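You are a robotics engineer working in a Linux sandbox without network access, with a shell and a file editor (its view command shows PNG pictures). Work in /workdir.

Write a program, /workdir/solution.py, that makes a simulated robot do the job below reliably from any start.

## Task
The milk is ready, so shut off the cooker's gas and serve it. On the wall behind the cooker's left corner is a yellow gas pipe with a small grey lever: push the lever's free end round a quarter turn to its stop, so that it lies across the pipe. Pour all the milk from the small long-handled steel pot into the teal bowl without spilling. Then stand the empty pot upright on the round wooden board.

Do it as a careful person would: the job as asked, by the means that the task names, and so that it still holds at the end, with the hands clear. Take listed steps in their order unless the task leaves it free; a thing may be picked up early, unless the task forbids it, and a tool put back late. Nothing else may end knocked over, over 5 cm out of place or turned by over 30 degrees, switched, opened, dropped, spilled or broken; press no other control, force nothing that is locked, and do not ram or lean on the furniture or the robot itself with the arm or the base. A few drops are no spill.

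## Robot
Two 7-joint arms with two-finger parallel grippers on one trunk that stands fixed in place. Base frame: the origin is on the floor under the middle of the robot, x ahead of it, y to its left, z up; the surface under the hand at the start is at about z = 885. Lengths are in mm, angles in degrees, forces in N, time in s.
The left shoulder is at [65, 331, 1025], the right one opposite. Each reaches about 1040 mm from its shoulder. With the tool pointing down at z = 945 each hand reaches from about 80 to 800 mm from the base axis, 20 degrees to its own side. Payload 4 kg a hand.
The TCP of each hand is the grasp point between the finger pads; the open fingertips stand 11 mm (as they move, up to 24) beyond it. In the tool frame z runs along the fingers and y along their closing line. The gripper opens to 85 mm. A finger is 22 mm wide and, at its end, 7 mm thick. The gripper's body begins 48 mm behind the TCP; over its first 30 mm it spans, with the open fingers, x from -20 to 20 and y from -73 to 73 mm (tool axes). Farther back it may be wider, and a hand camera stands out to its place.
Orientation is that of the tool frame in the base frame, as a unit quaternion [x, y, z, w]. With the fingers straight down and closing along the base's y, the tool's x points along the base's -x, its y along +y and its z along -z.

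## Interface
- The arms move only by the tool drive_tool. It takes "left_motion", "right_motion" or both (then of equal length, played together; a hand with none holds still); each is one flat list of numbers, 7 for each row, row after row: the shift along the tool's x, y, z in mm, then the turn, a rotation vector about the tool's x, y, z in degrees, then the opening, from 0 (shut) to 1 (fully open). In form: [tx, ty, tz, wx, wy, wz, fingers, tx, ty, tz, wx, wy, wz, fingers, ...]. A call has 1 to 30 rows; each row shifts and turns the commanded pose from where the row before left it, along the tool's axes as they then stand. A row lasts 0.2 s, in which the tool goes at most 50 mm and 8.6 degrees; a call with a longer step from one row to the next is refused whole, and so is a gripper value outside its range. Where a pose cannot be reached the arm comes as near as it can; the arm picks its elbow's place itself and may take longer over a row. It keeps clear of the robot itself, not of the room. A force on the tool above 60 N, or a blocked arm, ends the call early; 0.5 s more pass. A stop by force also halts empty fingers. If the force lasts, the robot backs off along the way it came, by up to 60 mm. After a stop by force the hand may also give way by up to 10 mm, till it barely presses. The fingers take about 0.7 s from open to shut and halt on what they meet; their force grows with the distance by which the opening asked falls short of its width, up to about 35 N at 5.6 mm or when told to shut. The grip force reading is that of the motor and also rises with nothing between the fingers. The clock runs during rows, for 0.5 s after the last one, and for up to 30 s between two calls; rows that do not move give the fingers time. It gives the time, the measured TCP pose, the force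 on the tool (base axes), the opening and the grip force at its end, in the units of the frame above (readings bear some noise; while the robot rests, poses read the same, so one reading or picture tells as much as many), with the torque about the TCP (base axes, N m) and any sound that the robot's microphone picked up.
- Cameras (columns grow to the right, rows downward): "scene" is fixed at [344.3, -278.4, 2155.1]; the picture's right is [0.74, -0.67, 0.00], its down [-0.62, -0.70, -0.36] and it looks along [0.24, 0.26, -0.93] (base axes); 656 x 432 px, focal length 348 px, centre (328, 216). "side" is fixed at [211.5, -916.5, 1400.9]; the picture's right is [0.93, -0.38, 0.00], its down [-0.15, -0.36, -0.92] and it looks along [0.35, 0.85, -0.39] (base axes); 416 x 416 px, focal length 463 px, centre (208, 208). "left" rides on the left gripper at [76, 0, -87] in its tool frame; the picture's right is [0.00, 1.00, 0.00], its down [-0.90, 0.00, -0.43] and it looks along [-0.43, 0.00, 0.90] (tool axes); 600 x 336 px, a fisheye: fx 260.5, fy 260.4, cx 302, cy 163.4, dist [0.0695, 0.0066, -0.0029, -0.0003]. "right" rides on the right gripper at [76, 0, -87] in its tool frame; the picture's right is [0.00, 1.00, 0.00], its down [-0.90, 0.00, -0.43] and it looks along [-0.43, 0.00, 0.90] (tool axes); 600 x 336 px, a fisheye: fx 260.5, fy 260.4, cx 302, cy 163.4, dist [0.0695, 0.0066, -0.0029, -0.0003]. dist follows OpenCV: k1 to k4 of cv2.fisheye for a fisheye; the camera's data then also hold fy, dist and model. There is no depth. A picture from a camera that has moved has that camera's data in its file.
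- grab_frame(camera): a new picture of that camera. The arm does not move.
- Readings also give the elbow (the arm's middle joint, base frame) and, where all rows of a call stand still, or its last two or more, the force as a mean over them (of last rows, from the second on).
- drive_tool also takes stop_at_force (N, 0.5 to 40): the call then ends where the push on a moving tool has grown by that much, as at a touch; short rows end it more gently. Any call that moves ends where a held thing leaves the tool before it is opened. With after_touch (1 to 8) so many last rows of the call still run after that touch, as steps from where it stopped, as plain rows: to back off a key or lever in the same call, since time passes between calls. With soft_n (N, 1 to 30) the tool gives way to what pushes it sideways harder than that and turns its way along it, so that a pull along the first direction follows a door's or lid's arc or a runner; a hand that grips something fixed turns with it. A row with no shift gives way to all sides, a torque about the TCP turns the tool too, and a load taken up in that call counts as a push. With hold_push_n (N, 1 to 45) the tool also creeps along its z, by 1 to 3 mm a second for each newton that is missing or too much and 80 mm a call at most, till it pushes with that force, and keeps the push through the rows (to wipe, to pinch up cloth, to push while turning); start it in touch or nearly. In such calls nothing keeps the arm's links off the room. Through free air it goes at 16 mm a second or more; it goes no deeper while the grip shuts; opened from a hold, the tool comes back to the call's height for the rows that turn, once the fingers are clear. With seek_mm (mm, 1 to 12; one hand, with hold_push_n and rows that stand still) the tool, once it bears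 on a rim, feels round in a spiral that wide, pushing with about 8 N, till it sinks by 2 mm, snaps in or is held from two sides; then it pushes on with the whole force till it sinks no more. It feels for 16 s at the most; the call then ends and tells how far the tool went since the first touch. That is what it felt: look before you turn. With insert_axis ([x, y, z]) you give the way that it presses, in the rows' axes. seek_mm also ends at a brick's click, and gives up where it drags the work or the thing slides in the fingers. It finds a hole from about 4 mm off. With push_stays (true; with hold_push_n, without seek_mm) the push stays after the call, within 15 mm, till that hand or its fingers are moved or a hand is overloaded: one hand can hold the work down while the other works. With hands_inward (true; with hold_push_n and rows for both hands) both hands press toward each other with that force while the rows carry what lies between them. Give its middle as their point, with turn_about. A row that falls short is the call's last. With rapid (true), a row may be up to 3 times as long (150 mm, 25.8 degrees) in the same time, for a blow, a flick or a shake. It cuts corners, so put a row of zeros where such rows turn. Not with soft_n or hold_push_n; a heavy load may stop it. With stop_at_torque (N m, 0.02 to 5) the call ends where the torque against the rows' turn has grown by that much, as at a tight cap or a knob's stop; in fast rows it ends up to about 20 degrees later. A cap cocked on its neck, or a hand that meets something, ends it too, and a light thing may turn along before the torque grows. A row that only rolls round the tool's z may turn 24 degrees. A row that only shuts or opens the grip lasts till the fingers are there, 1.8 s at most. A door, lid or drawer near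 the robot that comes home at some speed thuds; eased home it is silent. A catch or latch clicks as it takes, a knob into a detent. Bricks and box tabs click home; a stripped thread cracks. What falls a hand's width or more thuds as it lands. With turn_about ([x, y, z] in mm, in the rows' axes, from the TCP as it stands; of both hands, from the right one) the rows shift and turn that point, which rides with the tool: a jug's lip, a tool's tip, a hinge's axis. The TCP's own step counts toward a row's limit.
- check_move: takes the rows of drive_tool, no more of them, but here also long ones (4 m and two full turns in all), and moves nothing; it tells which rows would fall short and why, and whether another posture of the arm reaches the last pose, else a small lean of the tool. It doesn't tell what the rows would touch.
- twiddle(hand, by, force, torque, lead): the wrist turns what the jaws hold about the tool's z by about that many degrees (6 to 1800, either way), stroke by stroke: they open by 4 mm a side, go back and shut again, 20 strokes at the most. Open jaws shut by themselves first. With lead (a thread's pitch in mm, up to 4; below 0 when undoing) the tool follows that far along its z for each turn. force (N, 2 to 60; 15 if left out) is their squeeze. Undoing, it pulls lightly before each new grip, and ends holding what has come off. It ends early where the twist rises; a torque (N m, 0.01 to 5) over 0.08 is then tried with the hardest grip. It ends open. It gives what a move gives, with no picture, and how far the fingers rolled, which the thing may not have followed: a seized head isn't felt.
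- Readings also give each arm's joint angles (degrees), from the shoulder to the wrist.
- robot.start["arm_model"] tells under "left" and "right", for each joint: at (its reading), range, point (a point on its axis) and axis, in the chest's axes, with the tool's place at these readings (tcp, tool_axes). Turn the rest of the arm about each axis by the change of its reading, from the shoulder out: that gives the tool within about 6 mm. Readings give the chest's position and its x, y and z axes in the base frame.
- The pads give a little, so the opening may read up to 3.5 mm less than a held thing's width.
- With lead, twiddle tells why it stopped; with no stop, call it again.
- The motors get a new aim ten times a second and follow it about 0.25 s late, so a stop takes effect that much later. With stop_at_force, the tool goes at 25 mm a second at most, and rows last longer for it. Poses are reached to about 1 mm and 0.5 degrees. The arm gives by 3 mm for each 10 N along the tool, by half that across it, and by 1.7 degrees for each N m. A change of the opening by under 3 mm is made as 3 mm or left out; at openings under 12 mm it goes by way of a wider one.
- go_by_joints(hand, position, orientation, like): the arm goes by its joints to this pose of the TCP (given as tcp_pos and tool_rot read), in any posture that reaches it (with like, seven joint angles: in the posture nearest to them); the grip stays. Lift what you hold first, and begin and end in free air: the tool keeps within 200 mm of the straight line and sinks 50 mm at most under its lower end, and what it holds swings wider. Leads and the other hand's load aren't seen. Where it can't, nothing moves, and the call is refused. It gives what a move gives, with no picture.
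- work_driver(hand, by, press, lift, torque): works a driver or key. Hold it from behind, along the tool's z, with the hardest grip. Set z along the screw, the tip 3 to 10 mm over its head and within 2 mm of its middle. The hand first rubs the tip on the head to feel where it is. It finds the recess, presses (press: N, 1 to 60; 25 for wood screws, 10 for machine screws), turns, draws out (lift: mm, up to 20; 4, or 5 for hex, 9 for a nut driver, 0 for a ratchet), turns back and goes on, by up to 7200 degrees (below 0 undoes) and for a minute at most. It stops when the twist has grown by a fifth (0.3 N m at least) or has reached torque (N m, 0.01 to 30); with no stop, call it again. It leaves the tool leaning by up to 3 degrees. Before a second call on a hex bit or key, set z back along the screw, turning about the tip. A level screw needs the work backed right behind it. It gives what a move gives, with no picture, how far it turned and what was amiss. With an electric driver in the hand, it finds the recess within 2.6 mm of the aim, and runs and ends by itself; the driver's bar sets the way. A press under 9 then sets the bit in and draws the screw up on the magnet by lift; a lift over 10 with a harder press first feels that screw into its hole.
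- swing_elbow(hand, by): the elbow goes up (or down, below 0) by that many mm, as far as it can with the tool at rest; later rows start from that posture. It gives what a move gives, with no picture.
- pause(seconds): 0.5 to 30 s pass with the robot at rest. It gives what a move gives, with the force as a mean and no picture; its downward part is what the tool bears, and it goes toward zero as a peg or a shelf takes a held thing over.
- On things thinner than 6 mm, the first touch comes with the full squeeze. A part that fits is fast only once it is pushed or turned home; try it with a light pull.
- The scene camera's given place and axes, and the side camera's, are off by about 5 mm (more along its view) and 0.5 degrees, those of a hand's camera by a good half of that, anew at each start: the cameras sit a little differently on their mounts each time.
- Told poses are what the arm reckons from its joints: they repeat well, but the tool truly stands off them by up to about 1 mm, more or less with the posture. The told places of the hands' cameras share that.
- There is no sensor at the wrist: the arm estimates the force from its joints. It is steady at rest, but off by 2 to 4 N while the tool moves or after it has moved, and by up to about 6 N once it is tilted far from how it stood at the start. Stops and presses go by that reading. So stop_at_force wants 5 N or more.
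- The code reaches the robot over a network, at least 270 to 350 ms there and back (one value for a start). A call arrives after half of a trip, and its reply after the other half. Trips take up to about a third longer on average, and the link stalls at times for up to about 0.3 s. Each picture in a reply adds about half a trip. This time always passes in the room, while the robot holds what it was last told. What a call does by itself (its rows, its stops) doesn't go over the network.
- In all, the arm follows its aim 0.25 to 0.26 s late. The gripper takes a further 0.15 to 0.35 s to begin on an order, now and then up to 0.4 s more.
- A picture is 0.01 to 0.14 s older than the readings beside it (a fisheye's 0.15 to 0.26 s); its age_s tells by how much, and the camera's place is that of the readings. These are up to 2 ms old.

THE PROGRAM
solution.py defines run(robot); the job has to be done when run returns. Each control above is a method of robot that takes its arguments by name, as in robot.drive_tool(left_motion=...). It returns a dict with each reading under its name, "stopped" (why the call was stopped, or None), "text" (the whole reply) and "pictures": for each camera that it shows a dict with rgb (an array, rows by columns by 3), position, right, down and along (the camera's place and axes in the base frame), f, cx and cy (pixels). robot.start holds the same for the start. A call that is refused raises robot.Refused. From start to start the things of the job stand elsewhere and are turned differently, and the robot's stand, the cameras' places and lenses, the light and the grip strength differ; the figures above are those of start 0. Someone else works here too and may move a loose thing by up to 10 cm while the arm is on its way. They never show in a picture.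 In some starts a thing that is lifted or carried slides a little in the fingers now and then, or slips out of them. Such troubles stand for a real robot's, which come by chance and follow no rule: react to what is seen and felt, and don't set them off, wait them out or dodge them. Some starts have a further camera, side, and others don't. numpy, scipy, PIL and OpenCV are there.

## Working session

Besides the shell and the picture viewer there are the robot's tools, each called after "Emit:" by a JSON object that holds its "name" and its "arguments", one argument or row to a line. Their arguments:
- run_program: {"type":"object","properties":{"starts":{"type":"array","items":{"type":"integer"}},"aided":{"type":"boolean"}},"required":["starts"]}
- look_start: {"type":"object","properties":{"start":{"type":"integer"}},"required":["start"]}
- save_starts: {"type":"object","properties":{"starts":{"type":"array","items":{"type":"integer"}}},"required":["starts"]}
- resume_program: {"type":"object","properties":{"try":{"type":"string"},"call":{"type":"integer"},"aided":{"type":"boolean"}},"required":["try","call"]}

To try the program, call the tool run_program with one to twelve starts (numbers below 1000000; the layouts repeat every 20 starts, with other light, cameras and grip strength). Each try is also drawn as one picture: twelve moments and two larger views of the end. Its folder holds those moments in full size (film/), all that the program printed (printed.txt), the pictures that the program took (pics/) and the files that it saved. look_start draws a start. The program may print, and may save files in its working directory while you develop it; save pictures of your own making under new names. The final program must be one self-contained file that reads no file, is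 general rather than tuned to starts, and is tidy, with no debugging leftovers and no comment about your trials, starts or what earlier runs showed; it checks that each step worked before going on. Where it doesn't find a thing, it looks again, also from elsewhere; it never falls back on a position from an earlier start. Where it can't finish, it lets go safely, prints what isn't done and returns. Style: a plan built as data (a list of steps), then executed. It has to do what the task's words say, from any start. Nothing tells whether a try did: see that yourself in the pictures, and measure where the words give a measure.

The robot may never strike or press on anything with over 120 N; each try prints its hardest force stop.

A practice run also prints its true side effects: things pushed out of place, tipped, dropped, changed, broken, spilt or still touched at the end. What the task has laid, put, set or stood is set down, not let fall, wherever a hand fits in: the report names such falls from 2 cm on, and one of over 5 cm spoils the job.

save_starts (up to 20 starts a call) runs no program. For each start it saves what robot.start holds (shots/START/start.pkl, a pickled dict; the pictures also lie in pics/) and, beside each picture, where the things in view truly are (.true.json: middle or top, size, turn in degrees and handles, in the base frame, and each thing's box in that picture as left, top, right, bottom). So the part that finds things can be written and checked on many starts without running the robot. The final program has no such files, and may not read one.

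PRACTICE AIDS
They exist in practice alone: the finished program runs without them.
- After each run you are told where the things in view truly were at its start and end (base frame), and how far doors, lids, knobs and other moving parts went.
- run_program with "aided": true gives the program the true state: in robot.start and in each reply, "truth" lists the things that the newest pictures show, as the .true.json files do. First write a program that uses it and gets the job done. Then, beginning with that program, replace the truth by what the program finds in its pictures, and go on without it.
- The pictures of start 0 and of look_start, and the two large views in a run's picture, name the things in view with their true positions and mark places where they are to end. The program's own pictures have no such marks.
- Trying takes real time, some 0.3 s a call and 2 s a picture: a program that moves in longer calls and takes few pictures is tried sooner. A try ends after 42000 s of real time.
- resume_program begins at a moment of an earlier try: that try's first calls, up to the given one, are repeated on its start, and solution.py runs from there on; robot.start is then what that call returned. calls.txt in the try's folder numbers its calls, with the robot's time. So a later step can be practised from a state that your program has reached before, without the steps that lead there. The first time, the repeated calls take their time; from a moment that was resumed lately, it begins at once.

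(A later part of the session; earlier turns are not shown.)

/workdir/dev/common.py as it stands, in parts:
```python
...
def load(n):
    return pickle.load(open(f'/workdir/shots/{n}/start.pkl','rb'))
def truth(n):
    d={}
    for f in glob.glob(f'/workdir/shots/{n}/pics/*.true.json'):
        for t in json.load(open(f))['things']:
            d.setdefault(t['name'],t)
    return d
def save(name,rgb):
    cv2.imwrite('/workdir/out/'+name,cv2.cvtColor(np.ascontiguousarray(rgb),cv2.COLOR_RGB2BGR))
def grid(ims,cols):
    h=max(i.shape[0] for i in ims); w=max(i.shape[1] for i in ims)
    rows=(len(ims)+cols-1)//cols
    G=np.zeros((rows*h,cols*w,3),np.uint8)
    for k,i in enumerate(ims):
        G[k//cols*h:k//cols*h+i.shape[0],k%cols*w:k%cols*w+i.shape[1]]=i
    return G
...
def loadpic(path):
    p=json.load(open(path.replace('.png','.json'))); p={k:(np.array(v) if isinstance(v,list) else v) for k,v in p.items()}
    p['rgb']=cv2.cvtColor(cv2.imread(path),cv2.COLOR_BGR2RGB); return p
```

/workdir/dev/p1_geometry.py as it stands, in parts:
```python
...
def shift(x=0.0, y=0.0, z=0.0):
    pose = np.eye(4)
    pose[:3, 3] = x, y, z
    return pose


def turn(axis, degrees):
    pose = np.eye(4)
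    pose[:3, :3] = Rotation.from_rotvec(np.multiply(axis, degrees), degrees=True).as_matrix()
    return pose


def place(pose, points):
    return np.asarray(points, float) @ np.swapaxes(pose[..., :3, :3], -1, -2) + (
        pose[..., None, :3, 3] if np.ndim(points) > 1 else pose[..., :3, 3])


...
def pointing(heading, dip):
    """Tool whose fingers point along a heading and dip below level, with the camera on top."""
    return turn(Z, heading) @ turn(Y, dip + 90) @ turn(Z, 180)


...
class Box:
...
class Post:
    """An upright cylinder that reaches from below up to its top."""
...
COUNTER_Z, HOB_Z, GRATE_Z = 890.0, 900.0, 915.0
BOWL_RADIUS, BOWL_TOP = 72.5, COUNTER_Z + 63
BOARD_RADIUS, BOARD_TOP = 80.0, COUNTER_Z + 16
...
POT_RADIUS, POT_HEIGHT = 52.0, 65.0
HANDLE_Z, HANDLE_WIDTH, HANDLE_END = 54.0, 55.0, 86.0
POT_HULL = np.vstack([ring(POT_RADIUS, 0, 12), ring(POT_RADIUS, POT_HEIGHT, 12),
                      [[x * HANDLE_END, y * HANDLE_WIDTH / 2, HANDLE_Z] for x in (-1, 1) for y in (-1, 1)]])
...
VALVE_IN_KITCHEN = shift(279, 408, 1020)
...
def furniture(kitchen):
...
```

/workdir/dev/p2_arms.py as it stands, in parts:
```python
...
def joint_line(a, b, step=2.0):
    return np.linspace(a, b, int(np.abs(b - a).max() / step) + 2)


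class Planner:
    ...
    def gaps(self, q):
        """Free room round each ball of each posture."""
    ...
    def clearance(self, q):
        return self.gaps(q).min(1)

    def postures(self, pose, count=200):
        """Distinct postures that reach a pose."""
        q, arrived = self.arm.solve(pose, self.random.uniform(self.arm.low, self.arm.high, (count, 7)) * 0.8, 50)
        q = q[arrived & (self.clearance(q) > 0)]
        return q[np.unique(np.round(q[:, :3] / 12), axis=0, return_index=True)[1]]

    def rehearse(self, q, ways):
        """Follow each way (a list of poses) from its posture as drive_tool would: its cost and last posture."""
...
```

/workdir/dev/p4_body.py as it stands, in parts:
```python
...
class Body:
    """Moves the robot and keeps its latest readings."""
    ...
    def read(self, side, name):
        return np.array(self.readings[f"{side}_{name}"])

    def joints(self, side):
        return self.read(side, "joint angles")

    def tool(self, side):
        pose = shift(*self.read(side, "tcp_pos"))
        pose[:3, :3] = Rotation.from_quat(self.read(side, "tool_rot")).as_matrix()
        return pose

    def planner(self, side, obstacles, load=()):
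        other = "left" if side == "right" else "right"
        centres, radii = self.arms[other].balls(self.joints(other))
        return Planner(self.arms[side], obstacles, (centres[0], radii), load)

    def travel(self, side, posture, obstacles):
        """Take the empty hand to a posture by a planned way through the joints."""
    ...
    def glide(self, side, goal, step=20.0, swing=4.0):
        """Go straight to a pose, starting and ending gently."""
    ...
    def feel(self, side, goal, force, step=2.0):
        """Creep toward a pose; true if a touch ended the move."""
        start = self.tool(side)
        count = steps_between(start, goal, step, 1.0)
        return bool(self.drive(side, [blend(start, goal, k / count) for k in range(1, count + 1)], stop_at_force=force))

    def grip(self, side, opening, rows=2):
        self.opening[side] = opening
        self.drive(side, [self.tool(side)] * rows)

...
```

```bash
cd /workdir/dev; grep -v " leg " ../runs/005_start0/printed.txt | head -26 | cut -c1-260; python3 -c "
from common import *
d='/workdir/runs/005_start0/pics/'
fr=sorted(glob.glob(d+'0*_right.png'))[1:]; fs=sorted(glob.glob(d+'0*_side.png'))[1:]
print(len(fr),len(fs))
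save('a.png',grid([loadpic(f)['rgb'][:,90:506] for f in fr[:8]]+[loadpic(f)['rgb'][80:] for f in fs[:4]],4))
"
```

```text
16 22 28 1066.0 [ -2.  27.  13. 110.  -1. -24.  -5.]
22 28 31 925.0 [ 19.  29.  38. 105.  13. -10. -31.]
  26 l drive3 p[ 761.  516. 1054.] q[  9  31  30  99  14  -9 -29] dp[ 0.2  0.5 -1.1] F[-2.3  0.9 -1.2] T[0.2, -0.23, -0.3] w85.3 g0.1
  28 l drive2 p[ 761.  516. 1054.] q[  9  31  30  99  14  -9 -29] dp[-0.1  0.1  0. ] F[-2.3  1.  -1.2] T[0.18, -0.26, -0.28] w0.0 g28.0
  30 l drive4 p[ 787.  518. 1091.] q[  4  30  23  90  15   0 -28] dp[-0.2  0.4  0.6] F[-3.1  0.7 -0.8] T[-0.09, -0.32, -0.23] w0.0 g28.3
  33 l drive9 p[ 814.  529. 1074.] q[  1  35  20  85  15   0 -28] dp[-1.1 -0.2 -0.1] F[-4.3  3.   0.4] T[-0.07, -0.17, -0.48] w0.0 g28.2
  34 l drive5 p[ 812.  524. 1075.] q[  8  36  28  86  13   0 -30] dp[-3.4 21.6 -1.5] F[-0.3 23.3 -2.6] T[0.08, -0.12, -0.34] w0.0 g28.3
  36 l drive5 p[ 817.  475. 1079.] q[ 13  35  30  87  12   0 -31] dp[ 1.6 -6.5  7.9] F[ 0.  16.4  4.8] T[0.13, 0.17, -0.31] w0.0 g28.3
  38 l drive5 p[ 817.  462. 1064.] q[ 18  37  35  89   9  -3 -32] dp[ 1.8 -2.3  8.4] F[ 2.2 14.5 12.9] T[0.16, 0.05, -0.18] w0.0 g28.5
[21.4]
  44 l drive22 p[ 818.  451. 1045.] q[ 20  39  37  91   8  -6 -32] dp[ 2.9 -6.5 13.5] F[-0.5  0.6  1.2] T[-0.07, 0.28, -0.2] w0.0 g27.6 stopped in row 22 (left hand): the force on the tool changed by as much as was asked; the commanded pose now lies on the row
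stop at [ 2.9 -6.5  3.5] [-0.0]
  46 l drive2 p[ 815.  460. 1057.] q[ 18  37  35  89   9  -1 -32] dp[-0.4  2.1 -0.2] F[ 0.2 -0.2 -1. ] T[0.05, 0.1, -0.02] w0.0 g28.1
  48 l drive6 p[ 736.  484. 1054.] q[ 19  29  37 105  10 -11 -29] dp[-0.1 -1.3 -0.7] F[-1.1  1.4 -0.9] T[0.01, 0.11, -0.23] w0.0 g28.7
  50 l drive2 p[ 736.  483. 1054.] q[ 19  29  37 105  10 -11 -29] dp[ 0.3 -0.3  0.2] F[-1.2  1.5 -0.7] T[0.01, 0.13, -0.25] w85.3 g0.1
35 inf 396.0 [  10.   35.  -59.  113.   98.   69. -120.] (-150, 1) 0
50 1867.0 224.0 [   3.   34.  -63.   97. -104.  -64.   88.] (-120, -1) 1
  69 r drive8 p[615. -40. 968.] q[  6  41 -55  95 -97 -59  85] dp[-0.4  0.1 -0.7] F[-0.9  0.6  0.4] T[0.1, 0.06, 0.12] w85.3 g0.1
  72 r drive4 p[614. -40. 969.] q[  6  41 -55  96 -97 -59  85] dp[-0.1 -0.1  0.4] F[-1.1  0.4  0.4] T[0.11, 0.02, 0.14] w58.0 g34.7
  75 r drive9 p[ 616.  -40. 1039.] q[   4   36  -59   89 -105  -62   95] dp[ 0.6 -0.1 -0.1] F[-1.   0.2 -3.3] T[0.21, 0.17, 0.07] w58.0 g34.0
POT [649.0, -40.0, 981.0] 0.0 54 expect [ 685.7  -40.  1017.7] {'yaw': 0.0, 'tilt': 54, 'foot_top_z': [890.0, 1072.0]}
  80 r drive16 p[ 560. -186. 1030.] q[  14   38  -44   80 -119  -94   56] dp[-0.  -0.5 -0.4] F[-1.4  1.1 -2.8] T[0.2, -0.14, 0.14] w58.0 g34.8
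  84 r drive16 p[ 504. -330. 1022.] q[   3   43  -30   66 -140 -111   30] dp[-0.1  1.1  0.5] F[ 0.3  0.2 -1.4] T[0.25, -0.25, 0.24] w58.0 g33.8
POT [489.0, -357.0, 963.0] -117.0 56 expect [ 469.3 -391.1 1000.4] {'yaw': -117.0, 'tilt': 56, 'foot_top_z': [871.0, 1055.0]}
  90 r drive20 p[ 499. -332. 1054.] q[   3   26  -32   88 -133  -90    7] dp[-0.1 -0.8  0.9] F[-1.1  1.1 -1.9] T[0.11, -0.21, 0.24] w58.0 g34.5
POT [515.0, -362.0, 996.0] -72.0 71 expect [ 478.  -393.8 1021.4] {'yaw': -72.0, 'tilt': 71, 'foot_top_z': [889.0, 1104.0]}
11 8
```

View /workdir/out/a.png

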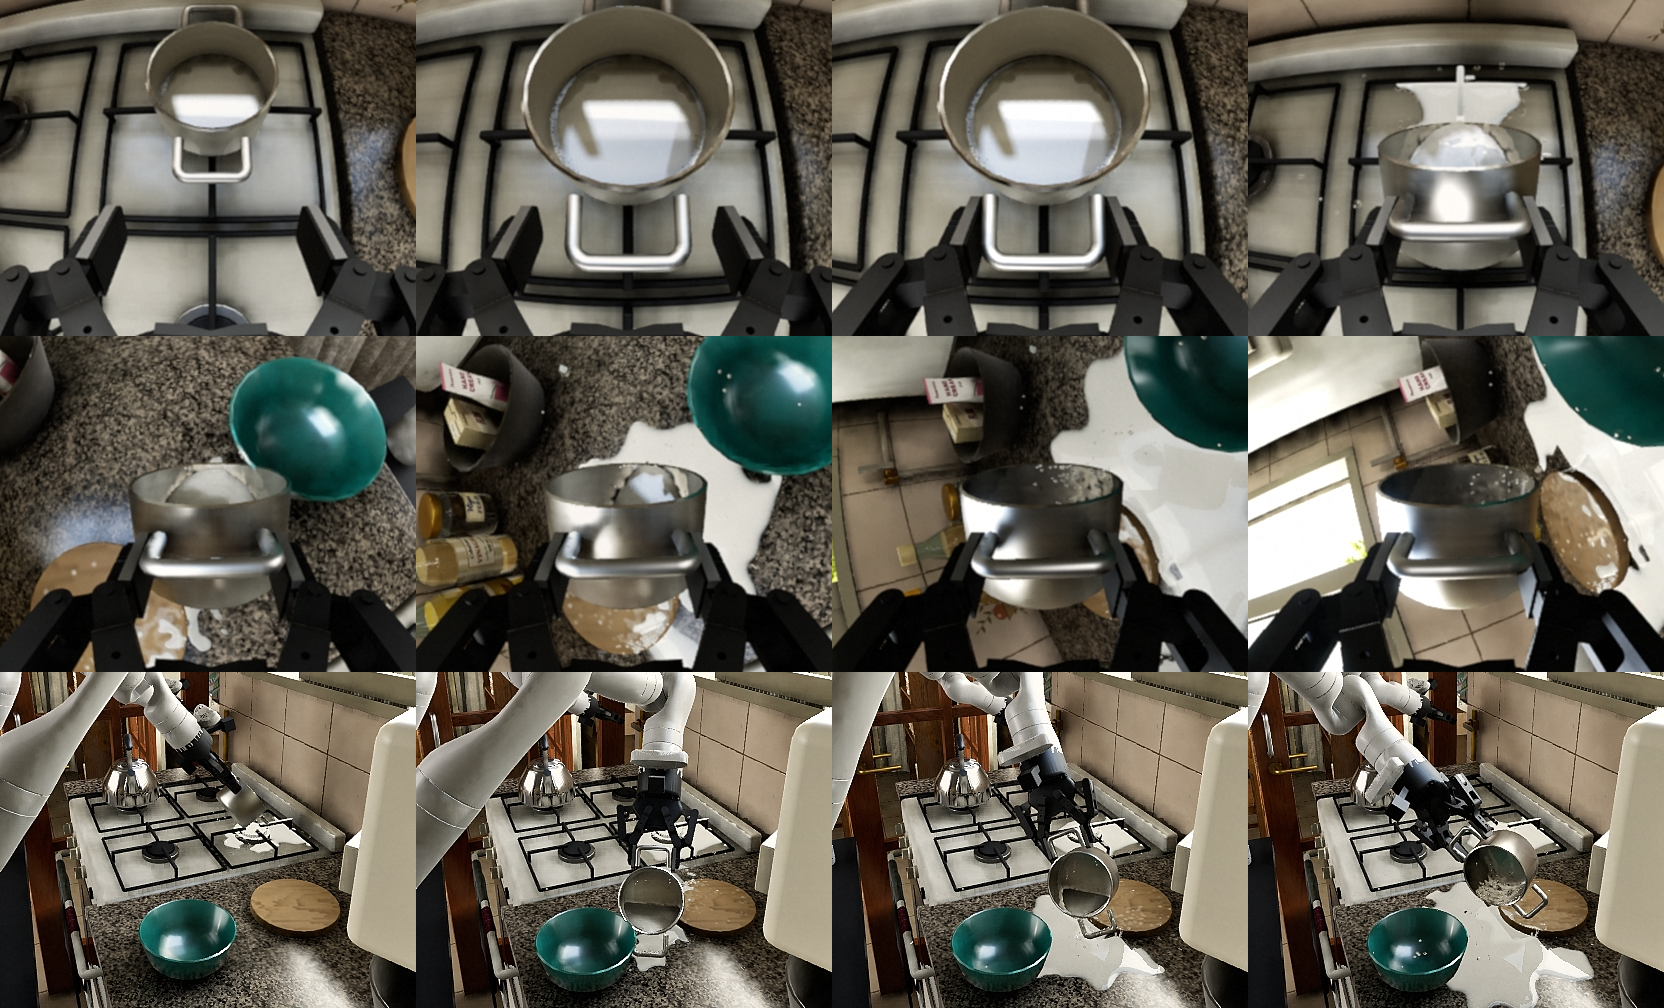

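```bash
cd /workdir/dev; cat > e3.py <<'E'
View = lambda p: p
LOG = lambda *a: None
def run(robot):
    T = {t['name']: t for t in robot.start['truth']}
    valve = shift(*T['cooker gas valve']['pivot']); kitchen = valve @ np.linalg.inv(VALVE_IN_KITCHEN)
    body = Body(robot); room = furniture(kitchen)
    def tell(w):
        t = [t for t in robot.grab_frame(camera='right')['truth'] if t['name'] == 'small pot'][0]
        r = body.readings
        print(w, t['centre'], t['yaw'], t['tilt'], 'w', r['right_grip_width'], r['right_grasp_force'], r['right_contact_force'], r['stopped'])
        return shift(*t['centre'][:2], GRATE_Z) @ turn(Z, t['yaw'])
    pot = shift(*T['small pot']['centre'][:2], GRATE_Z)
    grasps = [('h75/50', shift(-76, 0, HANDLE_Z) @ pointing(0, 50), 1), ('h82/50', shift(-82, 0, HANDLE_Z) @ pointing(0, 50), 1), ('h78/35', shift(-79, 0, HANDLE_Z) @ pointing(0, 35), 1),
              ('h72/85', shift(-73, 0, HANDLE_Z + 2) @ pointing(0, 85), 1), ('h60/85', shift(-60, 0, HANDLE_Z - 4) @ pointing(0, 85), 1),
              ('rim90', shift(0, -50, 64) @ pointing(0, 85), 0.4), ('rim55', shift(-5, -50, 62) @ pointing(0, 55), 0.4)]
    P = body.planner('right', room)
    first = pot @ grasps[0][1] @ shift(z=-70)
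    q = P.postures(first); c, _ = P.rehearse(q, [[pot @ g[1] @ shift(z=-70) for g in grasps]])
    body.travel('right', q[c.argmin()], room + [Post(pot[:3, 3], 60, 985)])
    for name, g, op in grasps:
        body.opening['right'] = op
        body.glide('right', pot @ g @ shift(z=-70), 30, 5); body.glide('right', pot @ g @ shift(z=-20), 20)
        if body.feel('right', pot @ g, 8, 4): print('touch', (np.linalg.inv(pot @ g) @ body.tool('right'))[:3, 3])
        body.grip('right', 0, 4); w = body.read('right', 'grip_width'); base = body.tool('right'); tell(name + ' shut')
        body.glide('right', shift(z=14) @ base, 6); tell('   up')
        body.grip('right', max(w - 1.0, 0) / 85, 5); tell('   weak')
        body.glide('right', shift(z=1) @ base, 6)
        body.grip('right', op, 4); body.glide('right', body.tool('right') @ shift(z=-70), 25); pot = tell('   free')
E
cat p1_geometry.py p2_arms.py p4_body.py e3.py > ../solution.py
```

```text
(no output)
```

Emit:
{"name": "run_program", "arguments": {
  "starts": [2],
  "aided": true
}}

```text
start 2: the program crashed; ended at 0 s after 0 calls; force stops 0; side effects: none; picture: runs/006_start2/film.png
truly, at the start (base frame, mm): cooker gas valve middle [878.0, 460.0, 1035.0], turned to 90.0 degrees (shut 0.0, open 90.0); small pot middle [735.0, -90.0, 948.0], turned 0.0 degrees; bowl middle [476.0, -501.0, 922.0], turned 35.0 degrees; round serving board middle [701.0, -376.0, 898.0], turned -90.0 degrees; french door lever middle [270.0, 526.0, 930.0], turned to -0.0 degrees (shut 0.0, open 40.0); right french door middle [544.0, 555.0, 972.0], turned to 96.0 degrees (shut 0.0, open 100.0); front right burner knob middle [340.0, -150.0, 815.0], turned to 0.0 degrees (shut 0.0, open 160.0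); kettle lid middle [507.0, 193.0, 1022.0], turned 80.0 degrees; ignition button middle [346.0, -80.0, 815.0], slid to -0.0 (shut 0.0, open 4.0); stove kettle middle [505.0, 180.0, 1002.0], turned 80.0 degrees; back right burner knob middle [340.0, 15.0, 815.0], turned to 0.0 degrees (shut 0.0, open 160.0)
truly, at the end (base frame, mm): cooker gas valve middle [878.0, 460.0, 1035.0], turned to 90.0 degrees (shut 0.0, open 90.0); small pot middle [735.0, -90.0, 948.0], turned 0.0 degrees; bowl middle [476.0, -501.0, 922.0], turned 35.0 degrees; round serving board middle [701.0, -376.0, 898.0], turned -90.0 degrees; french door lever middle [270.0, 526.0, 930.0], turned to -0.0 degrees (shut 0.0, open 40.0); right french door middle [544.0, 555.0, 972.0], turned to 96.0 degrees (shut 0.0, open 100.0); front right burner knob middle [340.0, -150.0, 815.0], turned to 0.0 degrees (shut 0.0, open 160.0); kettle lid middle [507.0, 193.0, 1022.0], turned 80.0 degrees; ignition button middle [346.0, -80.0, 815.0], slid to -0.0 (shut 0.0, open 4.0); stove kettle middle [505.0, 180.0, 1002.0], turned 80.0 degrees; back right burner knob middle [340.0, 15.0, 815.0], turned to 0.0 degrees (shut 0.0, open 160.0)
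truly, parts that move: cooker gas valve turns from 0 (shut) to 90 (open) degrees: 90 at the start, 90 to 90 on the way, 90 at the end; french door lever turns from 0 (shut) to 40 (open) degrees: -0 at the start, -0 to -0 on the way, -0 at the end; right french door turns from 0 (shut) to 100 (open) degrees: 96 at the start, 96 to 96 on the way, 96 at the end; front right burner knob turns from 0 (shut) to 160 (open) degrees: 0 at the start, 0 to 0 on the way, 0 at the end; ignition button slides from 0 (shut) to 4 (open) mm: -0 at the start, -0 to -0 on the way, -0 at the end; back right burner knob turns from 0 (shut) to 160 (open) degrees: 0 at the start, 0 to 0 on the way, 0 at the end
Traceback (most recent call last):
  File "solution.py", line 423, in run
    body.travel('right', q[c.argmin()], room + [Post(pot[:3, 3], 60, 985)])
    ~~~~~~~~~~~^^^^^^^^^^^^^^^^^^^^^^^^^^^^^^^^^^^^^^^^^^^^^^^^^^^^^^^^^^^^
  File "solution.py", line 359, in travel
    for corner in self.planner(side, obstacles).route(self.joints(side), posture):
                  ~~~~~~~~~~~~~~~~~~~~~~~~~~~~~~~~~~~^^^^^^^^^^^^^^^^^^^^^^^^^^^^
  File "solution.py", line 326, in route
    rough = self.search(*ends, min(28, self.clearance(ends).min() - 2))
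  File "solution.py", line 279, in search
    raise Trouble("there is no free way for the arm")
<run_path>.Trouble: there is no free way for the arm
```

```bash
cd /workdir/dev; cat > t_dbg.py <<'E'
from common import load,truth
exec(open('p1_geometry.py').read()+open('p2_arms.py').read()+open('p4_body.py').read())
np.set_printoptions(precision=0,suppress=True,linewidth=190)
class R: pass
n=2
R.start=load(n); T=truth(n); body=Body(R)
valve = shift(*T['cooker gas valve']['pivot']); kitchen = valve @ np.linalg.inv(VALVE_IN_KITCHEN); room=furniture(kitchen)
pot = shift(*T['small pot']['centre'][:2], GRATE_Z)
grasps = [('h75/50', shift(-76, 0, HANDLE_Z) @ pointing(0, 50), 1), ('h82/50', shift(-82, 0, HANDLE_Z) @ pointing(0, 50), 1), ('h78/35', shift(-79, 0, HANDLE_Z) @ pointing(0, 35), 1),
              ('h72/85', shift(-73, 0, HANDLE_Z + 2) @ pointing(0, 85), 1), ('h60/85', shift(-60, 0, HANDLE_Z - 4) @ pointing(0, 85), 1),
              ('rim90', shift(0, -50, 64) @ pointing(0, 85), 0.4), ('rim55', shift(-5, -50, 62) @ pointing(0, 55), 0.4)]
P = body.planner('right', room)
first = pot @ grasps[0][1] @ shift(z=-70)
q = P.postures(first); c, _ = P.rehearse(q, [[pot @ g[1] @ shift(z=-70) for g in grasps]])
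print(np.c_[q,c][np.argsort(c)[:6]], body.joints('right'))
for g in grasps: print(g[0], len(P.postures(pot@g[1]@shift(z=-70))))
q0=q[c.argmin()]; print(P.gaps(q0), P.clearance(joint_line(body.joints('right'),q0,10)))
E
python3 t_dbg.py
```

```text
[[-171.  -24.  149.   99.   59.   39.  -75.   inf]
 [-156.  -22.  171.   98. -134.  -33.  115.   inf]
 [-141.  -22. -169.   98. -148.  -28.  126.   inf]
 [-130.  -24. -153.   97. -164.  -26.  139.   inf]
 [-123.  -93.  -32.   97.   68. -113. -157.   inf]
 [-115.  -86.  -46.   97. -101.   98.   28.   inf]] [ 31.   8.  -4.  64.   1. 109. 146.]
h75/50 45
h82/50 45
h78/35 33
h72/85 27
h60/85 29
rim90 0
rim55 48
[[236. 221. 182. 154. 135. 128. 139. 167. 202. 239. 189. 162. 143. 131. 127. 147. 191. 166. 128. 103. 130. 111. 111.  97.]] [ 96. 120. 129. 136. 140. 128. 139. 134. 127. 117. 106.  93.  80.  67.  55.  20. -37. -66. -58. -45.   9.  26. -14.  97.]
```

Emit:
{"name": "run_program", "arguments": {
  "starts": [4],
  "aided": true
}}

```text
start 4: the program ran to its end; ended at 144 s after 94 calls; force stops 0; side effects: none; picture: runs/007_start4/film.png
truly, at the start (base frame, mm): cooker gas valve middle [778.0, 460.0, 1035.0], turned to 90.0 degrees (shut 0.0, open 90.0); small pot middle [635.0, -90.0, 948.0], turned 0.0 degrees; bowl middle [382.0, -482.0, 922.0], turned -18.0 degrees; round serving board middle [615.0, -319.0, 898.0], turned 84.0 degrees; kettle lid middle [407.0, 193.0, 1022.0], turned 80.0 degrees; stove kettle middle [405.0, 180.0, 1002.0], turned 80.0 degrees; front left burner knob middle [240.0, 180.0, 815.0], turned to 0.0 degrees (shut 0.0, open 160.0); oven knob middle [240.0, 265.0, 815.0], turned to 0.0 degrees (shut 0.0, open 210.0); front right burner knob middle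 [240.0, -150.0, 815.0], turned to 0.0 degrees (shut 0.0, open 160.0); back left burner knob middle [240.0, 110.0, 815.0], turned to 0.0 degrees (shut 0.0, open 160.0); ignition button middle [246.0, -80.0, 815.0], slid to -0.0 (shut 0.0, open 4.0); back right burner knob middle [240.0, 15.0, 815.0], turned to 0.0 degrees (shut 0.0, open 160.0); right french door middle [444.0, 555.0, 972.0], turned to 96.0 degrees (shut 0.0, open 100.0)
truly, at the end (base frame, mm): cooker gas valve middle [778.0, 460.0, 1035.0], turned to 90.0 degrees (shut 0.0, open 90.0); small pot middle [612.0, -95.0, 948.0], turned -3.0 degrees; bowl middle [382.0, -482.0, 922.0], turned -18.0 degrees; round serving board middle [615.0, -319.0, 898.0], turned 84.0 degrees; kettle lid middle [407.0, 193.0, 1022.0], turned 80.0 degrees; stove kettle middle [405.0, 180.0, 1002.0], turned 80.0 degrees; oil bottle middle [745.0, -440.0, 1005.0], turned -90.0 degrees; ignition button middle [246.0, -80.0, 815.0], slid to -0.0 (shut 0.0, open 4.0); front right burner knob middle [240.0, -150.0, 815.0], turned to 0.0 degrees (shut 0.0, open 160.0); front left burner knob middle [240.0, 180.0, 815.0], turned to 0.0 degrees (shut 0.0, open 160.0); oven knob middle [240.0, 265.0, 815.0], turned to 0.0 degrees (shut 0.0, open 210.0); back left burner knob middle [240.0, 110.0, 815.0], turned to 0.0 degrees (shut 0.0, open 160.0); vinegar bottle middle [745.0, -510.0, 1000.0], turned -80.0 degrees; back right burner knob middle [240.0, 15.0, 815.0], turned to 0.0 degrees (shut 0.0, open 160.0); right french door middle [444.0, 555.0, 972.0], turned to 96.0 degrees (shut 0.0, open 100.0)
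truly, parts that move: cooker gas valve turns from 0 (shut) to 90 (open) degrees: 90 at the start, 90 to 90 on the way, 90 at the end; front left burner knob turns from 0 (shut) to 160 (open) degrees: 0 at the start, 0 to 0 on the way, 0 at the end; oven knob turns from 0 (shut) to 210 (open) degrees: 0 at the start, 0 to 0 on the way, 0 at the end; front right burner knob turns from 0 (shut) to 160 (open) degrees: 0 at the start, 0 to 0 on the way, 0 at the end; back left burner knob turns from 0 (shut) to 160 (open) degrees: 0 at the start, 0 to 0 on the way, 0 at the end; ignition button slides from 0 (shut) to 4 (open) mm: -0 at the start, -0 to -0 on the way, -0 at the end; back right burner knob turns from 0 (shut) to 160 (open) degrees: 0 at the start, 0 to 0 on the way, 0 at the end; right french door turns from 0 (shut) to 100 (open) degrees: 96 at the start, 96 to 96 on the way, 96 at the end
h75/50 shut [635.0, -90.0, 948.0] 0.0 0 w 57.6 37.7 [-1.0, 1.2, 0.0] None
   up [632.0, -90.0, 954.0] 1.0 8 w 57.6 38.0 [-0.8, 0.5, -3.2] None
   weak [625.0, -89.0, 948.0] 1.0 0 w 57.6 2.8 [-1.2, 1.2, -0.2] None
   free [626.0, -89.0, 948.0] 1.0 0 w 85.1 0.0 [-0.7, 0.7, -1.8] None
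h82/50 shut [626.0, -89.0, 948.0] 1.0 0 w 57.2 37.5 [-2.2, -2.0, 1.7] None
   up [624.0, -90.0, 953.0] 2.0 7 w 57.2 37.5 [-2.5, -0.2, -4.3] None
   weak [620.0, -92.0, 948.0] 0.0 0 w 57.2 3.2 [-1.5, 1.1, -1.2] None
   free [621.0, -91.0, 948.0] 0.0 0 w 85.1 0.1 [0.0, 0.8, -1.2] None
h78/35 shut [621.0, -91.0, 948.0] 0.0 0 w 57.6 38.1 [-2.4, 1.4, 0.2] None
   up [618.0, -91.0, 954.0] 0.0 8 w 57.6 37.5 [-1.7, 0.7, -3.9] None
   weak [615.0, -92.0, 948.0] -1.0 0 w 57.6 2.1 [-2.4, 1.8, -0.1] None
   free [615.0, -92.0, 948.0] 0.0 0 w 85.1 0.1 [-1.1, 1.4, -1.9] None
h72/85 shut [615.0, -92.0, 948.0] 0.0 0 w 57.2 38.1 [-1.3, 0.3, 0.3] None
   up [612.0, -92.0, 953.0] 1.0 8 w 57.2 37.8 [-1.2, -0.5, -3.0] None
   weak [612.0, -93.0, 948.0] 0.0 0 w 56.9 1.6 [-0.8, -1.5, 0.1] None
   free [613.0, -91.0, 948.0] 0.0 0 w 85.1 0.1 [-0.5, -0.2, -1.7] None
h60/85 shut [613.0, -91.0, 948.0] 0.0 0 w 57.6 37.6 [-2.2, 0.3, 0.4] None
   up [610.0, -91.0, 953.0] 0.0 9 w 57.6 37.1 [-0.7, -0.3, -4.5] None
   weak [608.0, -91.0, 948.0] 0.0 0 w 58.0 17.8 [-0.6, 0.0, 0.0] None
   free [608.0, -91.0, 948.0] 0.0 0 w 85.1 0.0 [-1.2, -0.4, -2.3] None
rim90 shut [610.0, -92.0, 948.0] -2.0 0 w 5.9 37.0 [-1.7, 0.9, 0.5] None
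   up [609.0, -93.0, 960.0] -2.0 1 w 5.9 37.3 [-1.5, 0.1, -4.8] None
   weak [610.0, -93.0, 960.0] -2.0 1 w 5.9 18.3 [-1.1, -0.1, -4.8] None
   free [610.0, -93.0, 948.0] -1.0 0 w 34.0 0.0 [-1.4, 0.3, -1.4] None
rim55 shut [610.0, -96.0, 948.0] -1.0 0 w 7.6 37.7 [-3.7, 0.6, -0.2] None
   up [610.0, -96.0, 961.0] -1.0 1 w 7.6 37.8 [-2.4, 1.2, -5.7] None
   weak [611.0, -95.0, 948.0] -3.0 0 w 6.5 2.2 [-2.2, -0.3, 0.4] None
   free [612.0, -95.0, 948.0] -3.0 0 w 34.0 0.1 [-2.0, 0.1, -1.6] None
```

```bash
cd /workdir/dev
cat > t_pour.py <<'E'
from common import load,truth
import sys,pickle
exec(open('p1_geometry.py').read()+open('p2_arms.py').read()+open('p4_body.py').read())
np.set_printoptions(precision=0,suppress=True,linewidth=190)
class R: pass
def grasp_of(side,skew,dip): return turn(Z,skew)@shift(-6,-side*50,65)@pointing(0,dip)
def pour_pose(bowl, toward, spout, tilt):
    pose = turn(Y, tilt) @ shift(-POT_RADIUS, 0, -POT_HEIGHT) @ turn(Z,-spout)
    low = place(pose, POT_HULL)[:, 2].min()
    return shift(bowl[0], bowl[1], BOWL_TOP + 14 - low) @ turn(Z,toward) @ shift(-20) @ pose
for n in map(int,sys.argv[1:]):
    R.start=load(n); T=truth(n); body=Body(R)
    valve = shift(*T['cooker gas valve']['pivot']); kitchen = valve @ np.linalg.inv(VALVE_IN_KITCHEN); room=furniture(kitchen)
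    pot = shift(*T['small pot']['centre'][:2], GRATE_Z); bowl, board = T['bowl']['centre'], T['round serving board']['centre']
    room+=[Post(bowl,75,BOWL_TOP),Post(board,80,BOARD_TOP),Box((max(board[0]+100-kitchen[0,3],50),-700,890),(293,-455,1125),kitchen),Post(place(kitchen,np.array([70,-735,0])),110,1010)]
    print(n,bowl,board)
    for side in (1,-1):
      for dip in (40,55):
        for beta in (15,45):
            skew=-side*(90-beta)+side*max(90-beta,65)
            g=grasp_of(side,skew,dip); spout=skew+side*(90-beta)
            P=body.planner('right',room,place(np.linalg.inv(g),POT_HULL)); P.other_arm=(P.other_arm[0]+(0,2000,0),P.other_arm[1])
            Q=[];W=[];H=[]
            for toward in range(-180,180,30):
                way=[pour_pose(bowl,toward,spout,t)@g for t in (0,30,60,85,110)]
                q=P.postures(way[0],60); Q+=list(q); W+=[way]*len(q); H+=[toward]*len(q)
            c,_=P.rehearse(np.array(Q),W); H=np.array(H)
            print('  ',side,dip,beta,' '.join(f'{h}:{c[H==h].min():.0f}' for h in sorted(set(H)) if np.isfinite(c[H==h].min())),'|',Q[c.argmin()])
E
(python3 t_pour.py 13 12 19 > /tmp/o1 &  python3 t_pour.py 0 9 16 > /tmp/o2; wait); cat /tmp/o1 /tmp/o2
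```

```text
13 [274.0, -330.0, 922.0] [462.0, -394.0, 898.0]
   1 40 15 -150:1298 -120:2319 | [ -16.   32.   -7.   88.  156. -103.  -32.]
   1 40 45 -150:1432 -120:1485 60:1478 90:622 | [ 54. -71.  61. 126.  25.  61.  43.]
   1 55 15 -150:1680 -120:1446 | [  6.  22.  -3.  92. 167. -98. -22.]
   1 55 45 -120:1003 -60:1730 90:814 | [ 50. -48.  65. 123.  15.  61.  53.]
   -1 40 15 120:1442 | [  -2.   32.    6.   87. -165. -108.   22.]
   -1 40 45 -90:1063 -60:452 120:1666 | [  63.   -8.  -35.  139.   42.   76. -133.]
   -1 55 15 -60:1200 | [ 22. -44. -18. 140.   2.  50. -24.]
   -1 55 45 -90:805 -60:766 | [  63.  -17.  -15.  133.   33.   69. -106.]
12 [336.0, -338.0, 922.0] [529.0, -371.0, 898.0]
   1 40 15 -150:1190 | [ -14.   39.   -4.   73.  155. -109.  -35.]
   1 40 45 60:484 90:931 | [ 34. -60.  52. 140.  29.  39.  18.]
   1 55 15 -150:1114 -120:1429 60:1467 90:1288 | [ -8.  30.  -1.  79. 160. -99. -36.]
   1 55 45 -120:1061 60:595 90:588 | [ 56. -31.  83. 117.  -3.  56.  75.]
   -1 40 15 120:1717 150:872 | [   0.   40.  -17.   74. -146. -113.   27.]
   -1 40 45 -90:554 -60:465 | [  76.   -9.   -6.  141.   54.   69. -127.]
   -1 55 15 -90:854 -60:880 120:1455 150:1401 | [ 15. -13. -31. 129.  33.  49. -80.]
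   -1 55 45 -90:518 -60:953 | [  67.    3.   17.  118.   37.   68. -112.]
19 [310.0, -406.0, 922.0] [496.0, -360.0, 898.0]
   1 40 15 -180:1278 -150:1750 | [-48.  38. -23.  80. 157. -99. -47.]
   1 40 45 60:364 | [ 35. -70.  56. 132.  34.  52.  24.]
   1 55 15 -150:1157 0:3661 60:1124 | [  38.  -59.   34.  136. -133.  -66.  147.]
   1 55 45 -150:951 -120:993 30:604 60:502 90:626 | [ 39. -57.  55. 126.  32.  60.  20.]
   -1 40 15 120:1943 150:1255 | [  -5.   36.  -13.   82. -144. -106.   33.]
   -1 40 45 -120:1236 -90:403 | [  19.    2.  -42.  132.   51.   74. -133.]
   -1 55 15 -90:804 120:1710 | [ -2. -27. -26. 136.  15.  42. -47.]
   -1 55 45 -120:530 -90:463 | [  62.   -7.   14.  127.   40.   68. -111.]
0 [398.0, -382.0, 922.0] [621.0, -332.0, 898.0]
   1 40 15  | [-151.  -31. -171.   89. -165. -107.   24.]
   1 40 45 60:445 90:483 | [ 38. -41.  73. 133.  -2.  28.  59.]
   1 55 15 -150:1286 60:995 | [ 32. -33.  44. 135.  38.  39. -25.]
   1 55 45 -120:1659 30:887 60:553 90:550 | [-14.  17.  46. 105. -46.  79. 121.]
   -1 40 15 -90:917 150:2534 | [ -89.    9. -137.  139. -104.  -51.   63.]
   -1 40 45 -90:445 | [  -8.   26.  -74.  121.   68.   92. -140.]
   -1 55 15 -90:763 120:1545 150:1110 | [ 38.  -9.   4. 128.  40.  43. -75.]
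   -1 55 45 -120:578 -90:545 | [ 86.   5.  54. 117.  36.  57. -97.]
9 [523.0, -492.0, 922.0] [717.0, -444.0, 898.0]
   1 40 15 0:1189 30:653 | [  22.   -6.   37.  137.   89.   25. -107.]
   1 40 45 30:359 60:385 90:740 | [ 31.  22. 104. 134. -87.  58. 111.]
   1 55 15 30:970 60:929 90:993 | [-38.   7.   7. 113. -33.  33.  53.]
   1 55 45 30:536 60:481 90:901 | [-29.  19.  29.  99. -49.  62.  95.]
   -1 40 15 -120:670 -90:698 -60:1401 | [ -18.   25.  -47.  109. -100.  -65.   65.]
   -1 40 45 -150:519 -120:369 -90:405 | [ -10.   42.  -49.   84.   76.   96. -124.]
   -1 55 15 -120:797 -90:764 | [-52.   9. -59. 115.  38.  31. -47.]
   -1 55 45 -150:602 -120:485 -90:984 | [ -15.   37.  -45.   78.   60.   87. -111.]
16 [513.0, -583.0, 922.0] [807.0, -560.0, 898.0]
   1 40 15 0:637 30:737 60:699 | [ 59.  47. 110. 129. -40.  27.  -5.]
   1 40 45 30:354 60:368 90:362 | [ -8.  17.  67. 123. -83.  55. 113.]
   1 55 15 30:898 60:967 90:1024 | [  1.   3.  45. 118.  -3.  25.   0.]
   1 55 45 30:464 60:480 90:497 | [-10.  15.  57. 110. -53.  49.  80.]
   -1 40 15 -120:638 -90:614 -60:612 | [ 70. -59.  67. 129.  64.  37. -15.]
   -1 40 45 -150:366 -120:357 -90:334 | [ 125.  -49.   82.  122.   97.   95. -114.]
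   -1 55 15 -150:822 -120:771 -90:714 | [ 90. -14.  96. 118.  35.  29. -30.]
   -1 55 45 -150:514 -120:473 -90:453 | [127. -18. 119. 109.  58.  51. -82.]
```

```bash
cd /workdir; ls; ls dev runs out | head -100
```

```text
dev
out
pics
runs
shots
solution.py
start0
dev:
common.py
devlog.py
e1.py
e2.py
e3.py
kin.py
p1_geometry.py
p2_arms.py
p4_body.py
room_probe.py
t_dbg.py
t_ik.py
t_ov.py
t_plan.py
t_pour.py
t_valveplan.py

out:
a.png
b.png
c.png

runs:
002_start0
003_start7
004_start0
005_start0
006_start2
007_start4
```

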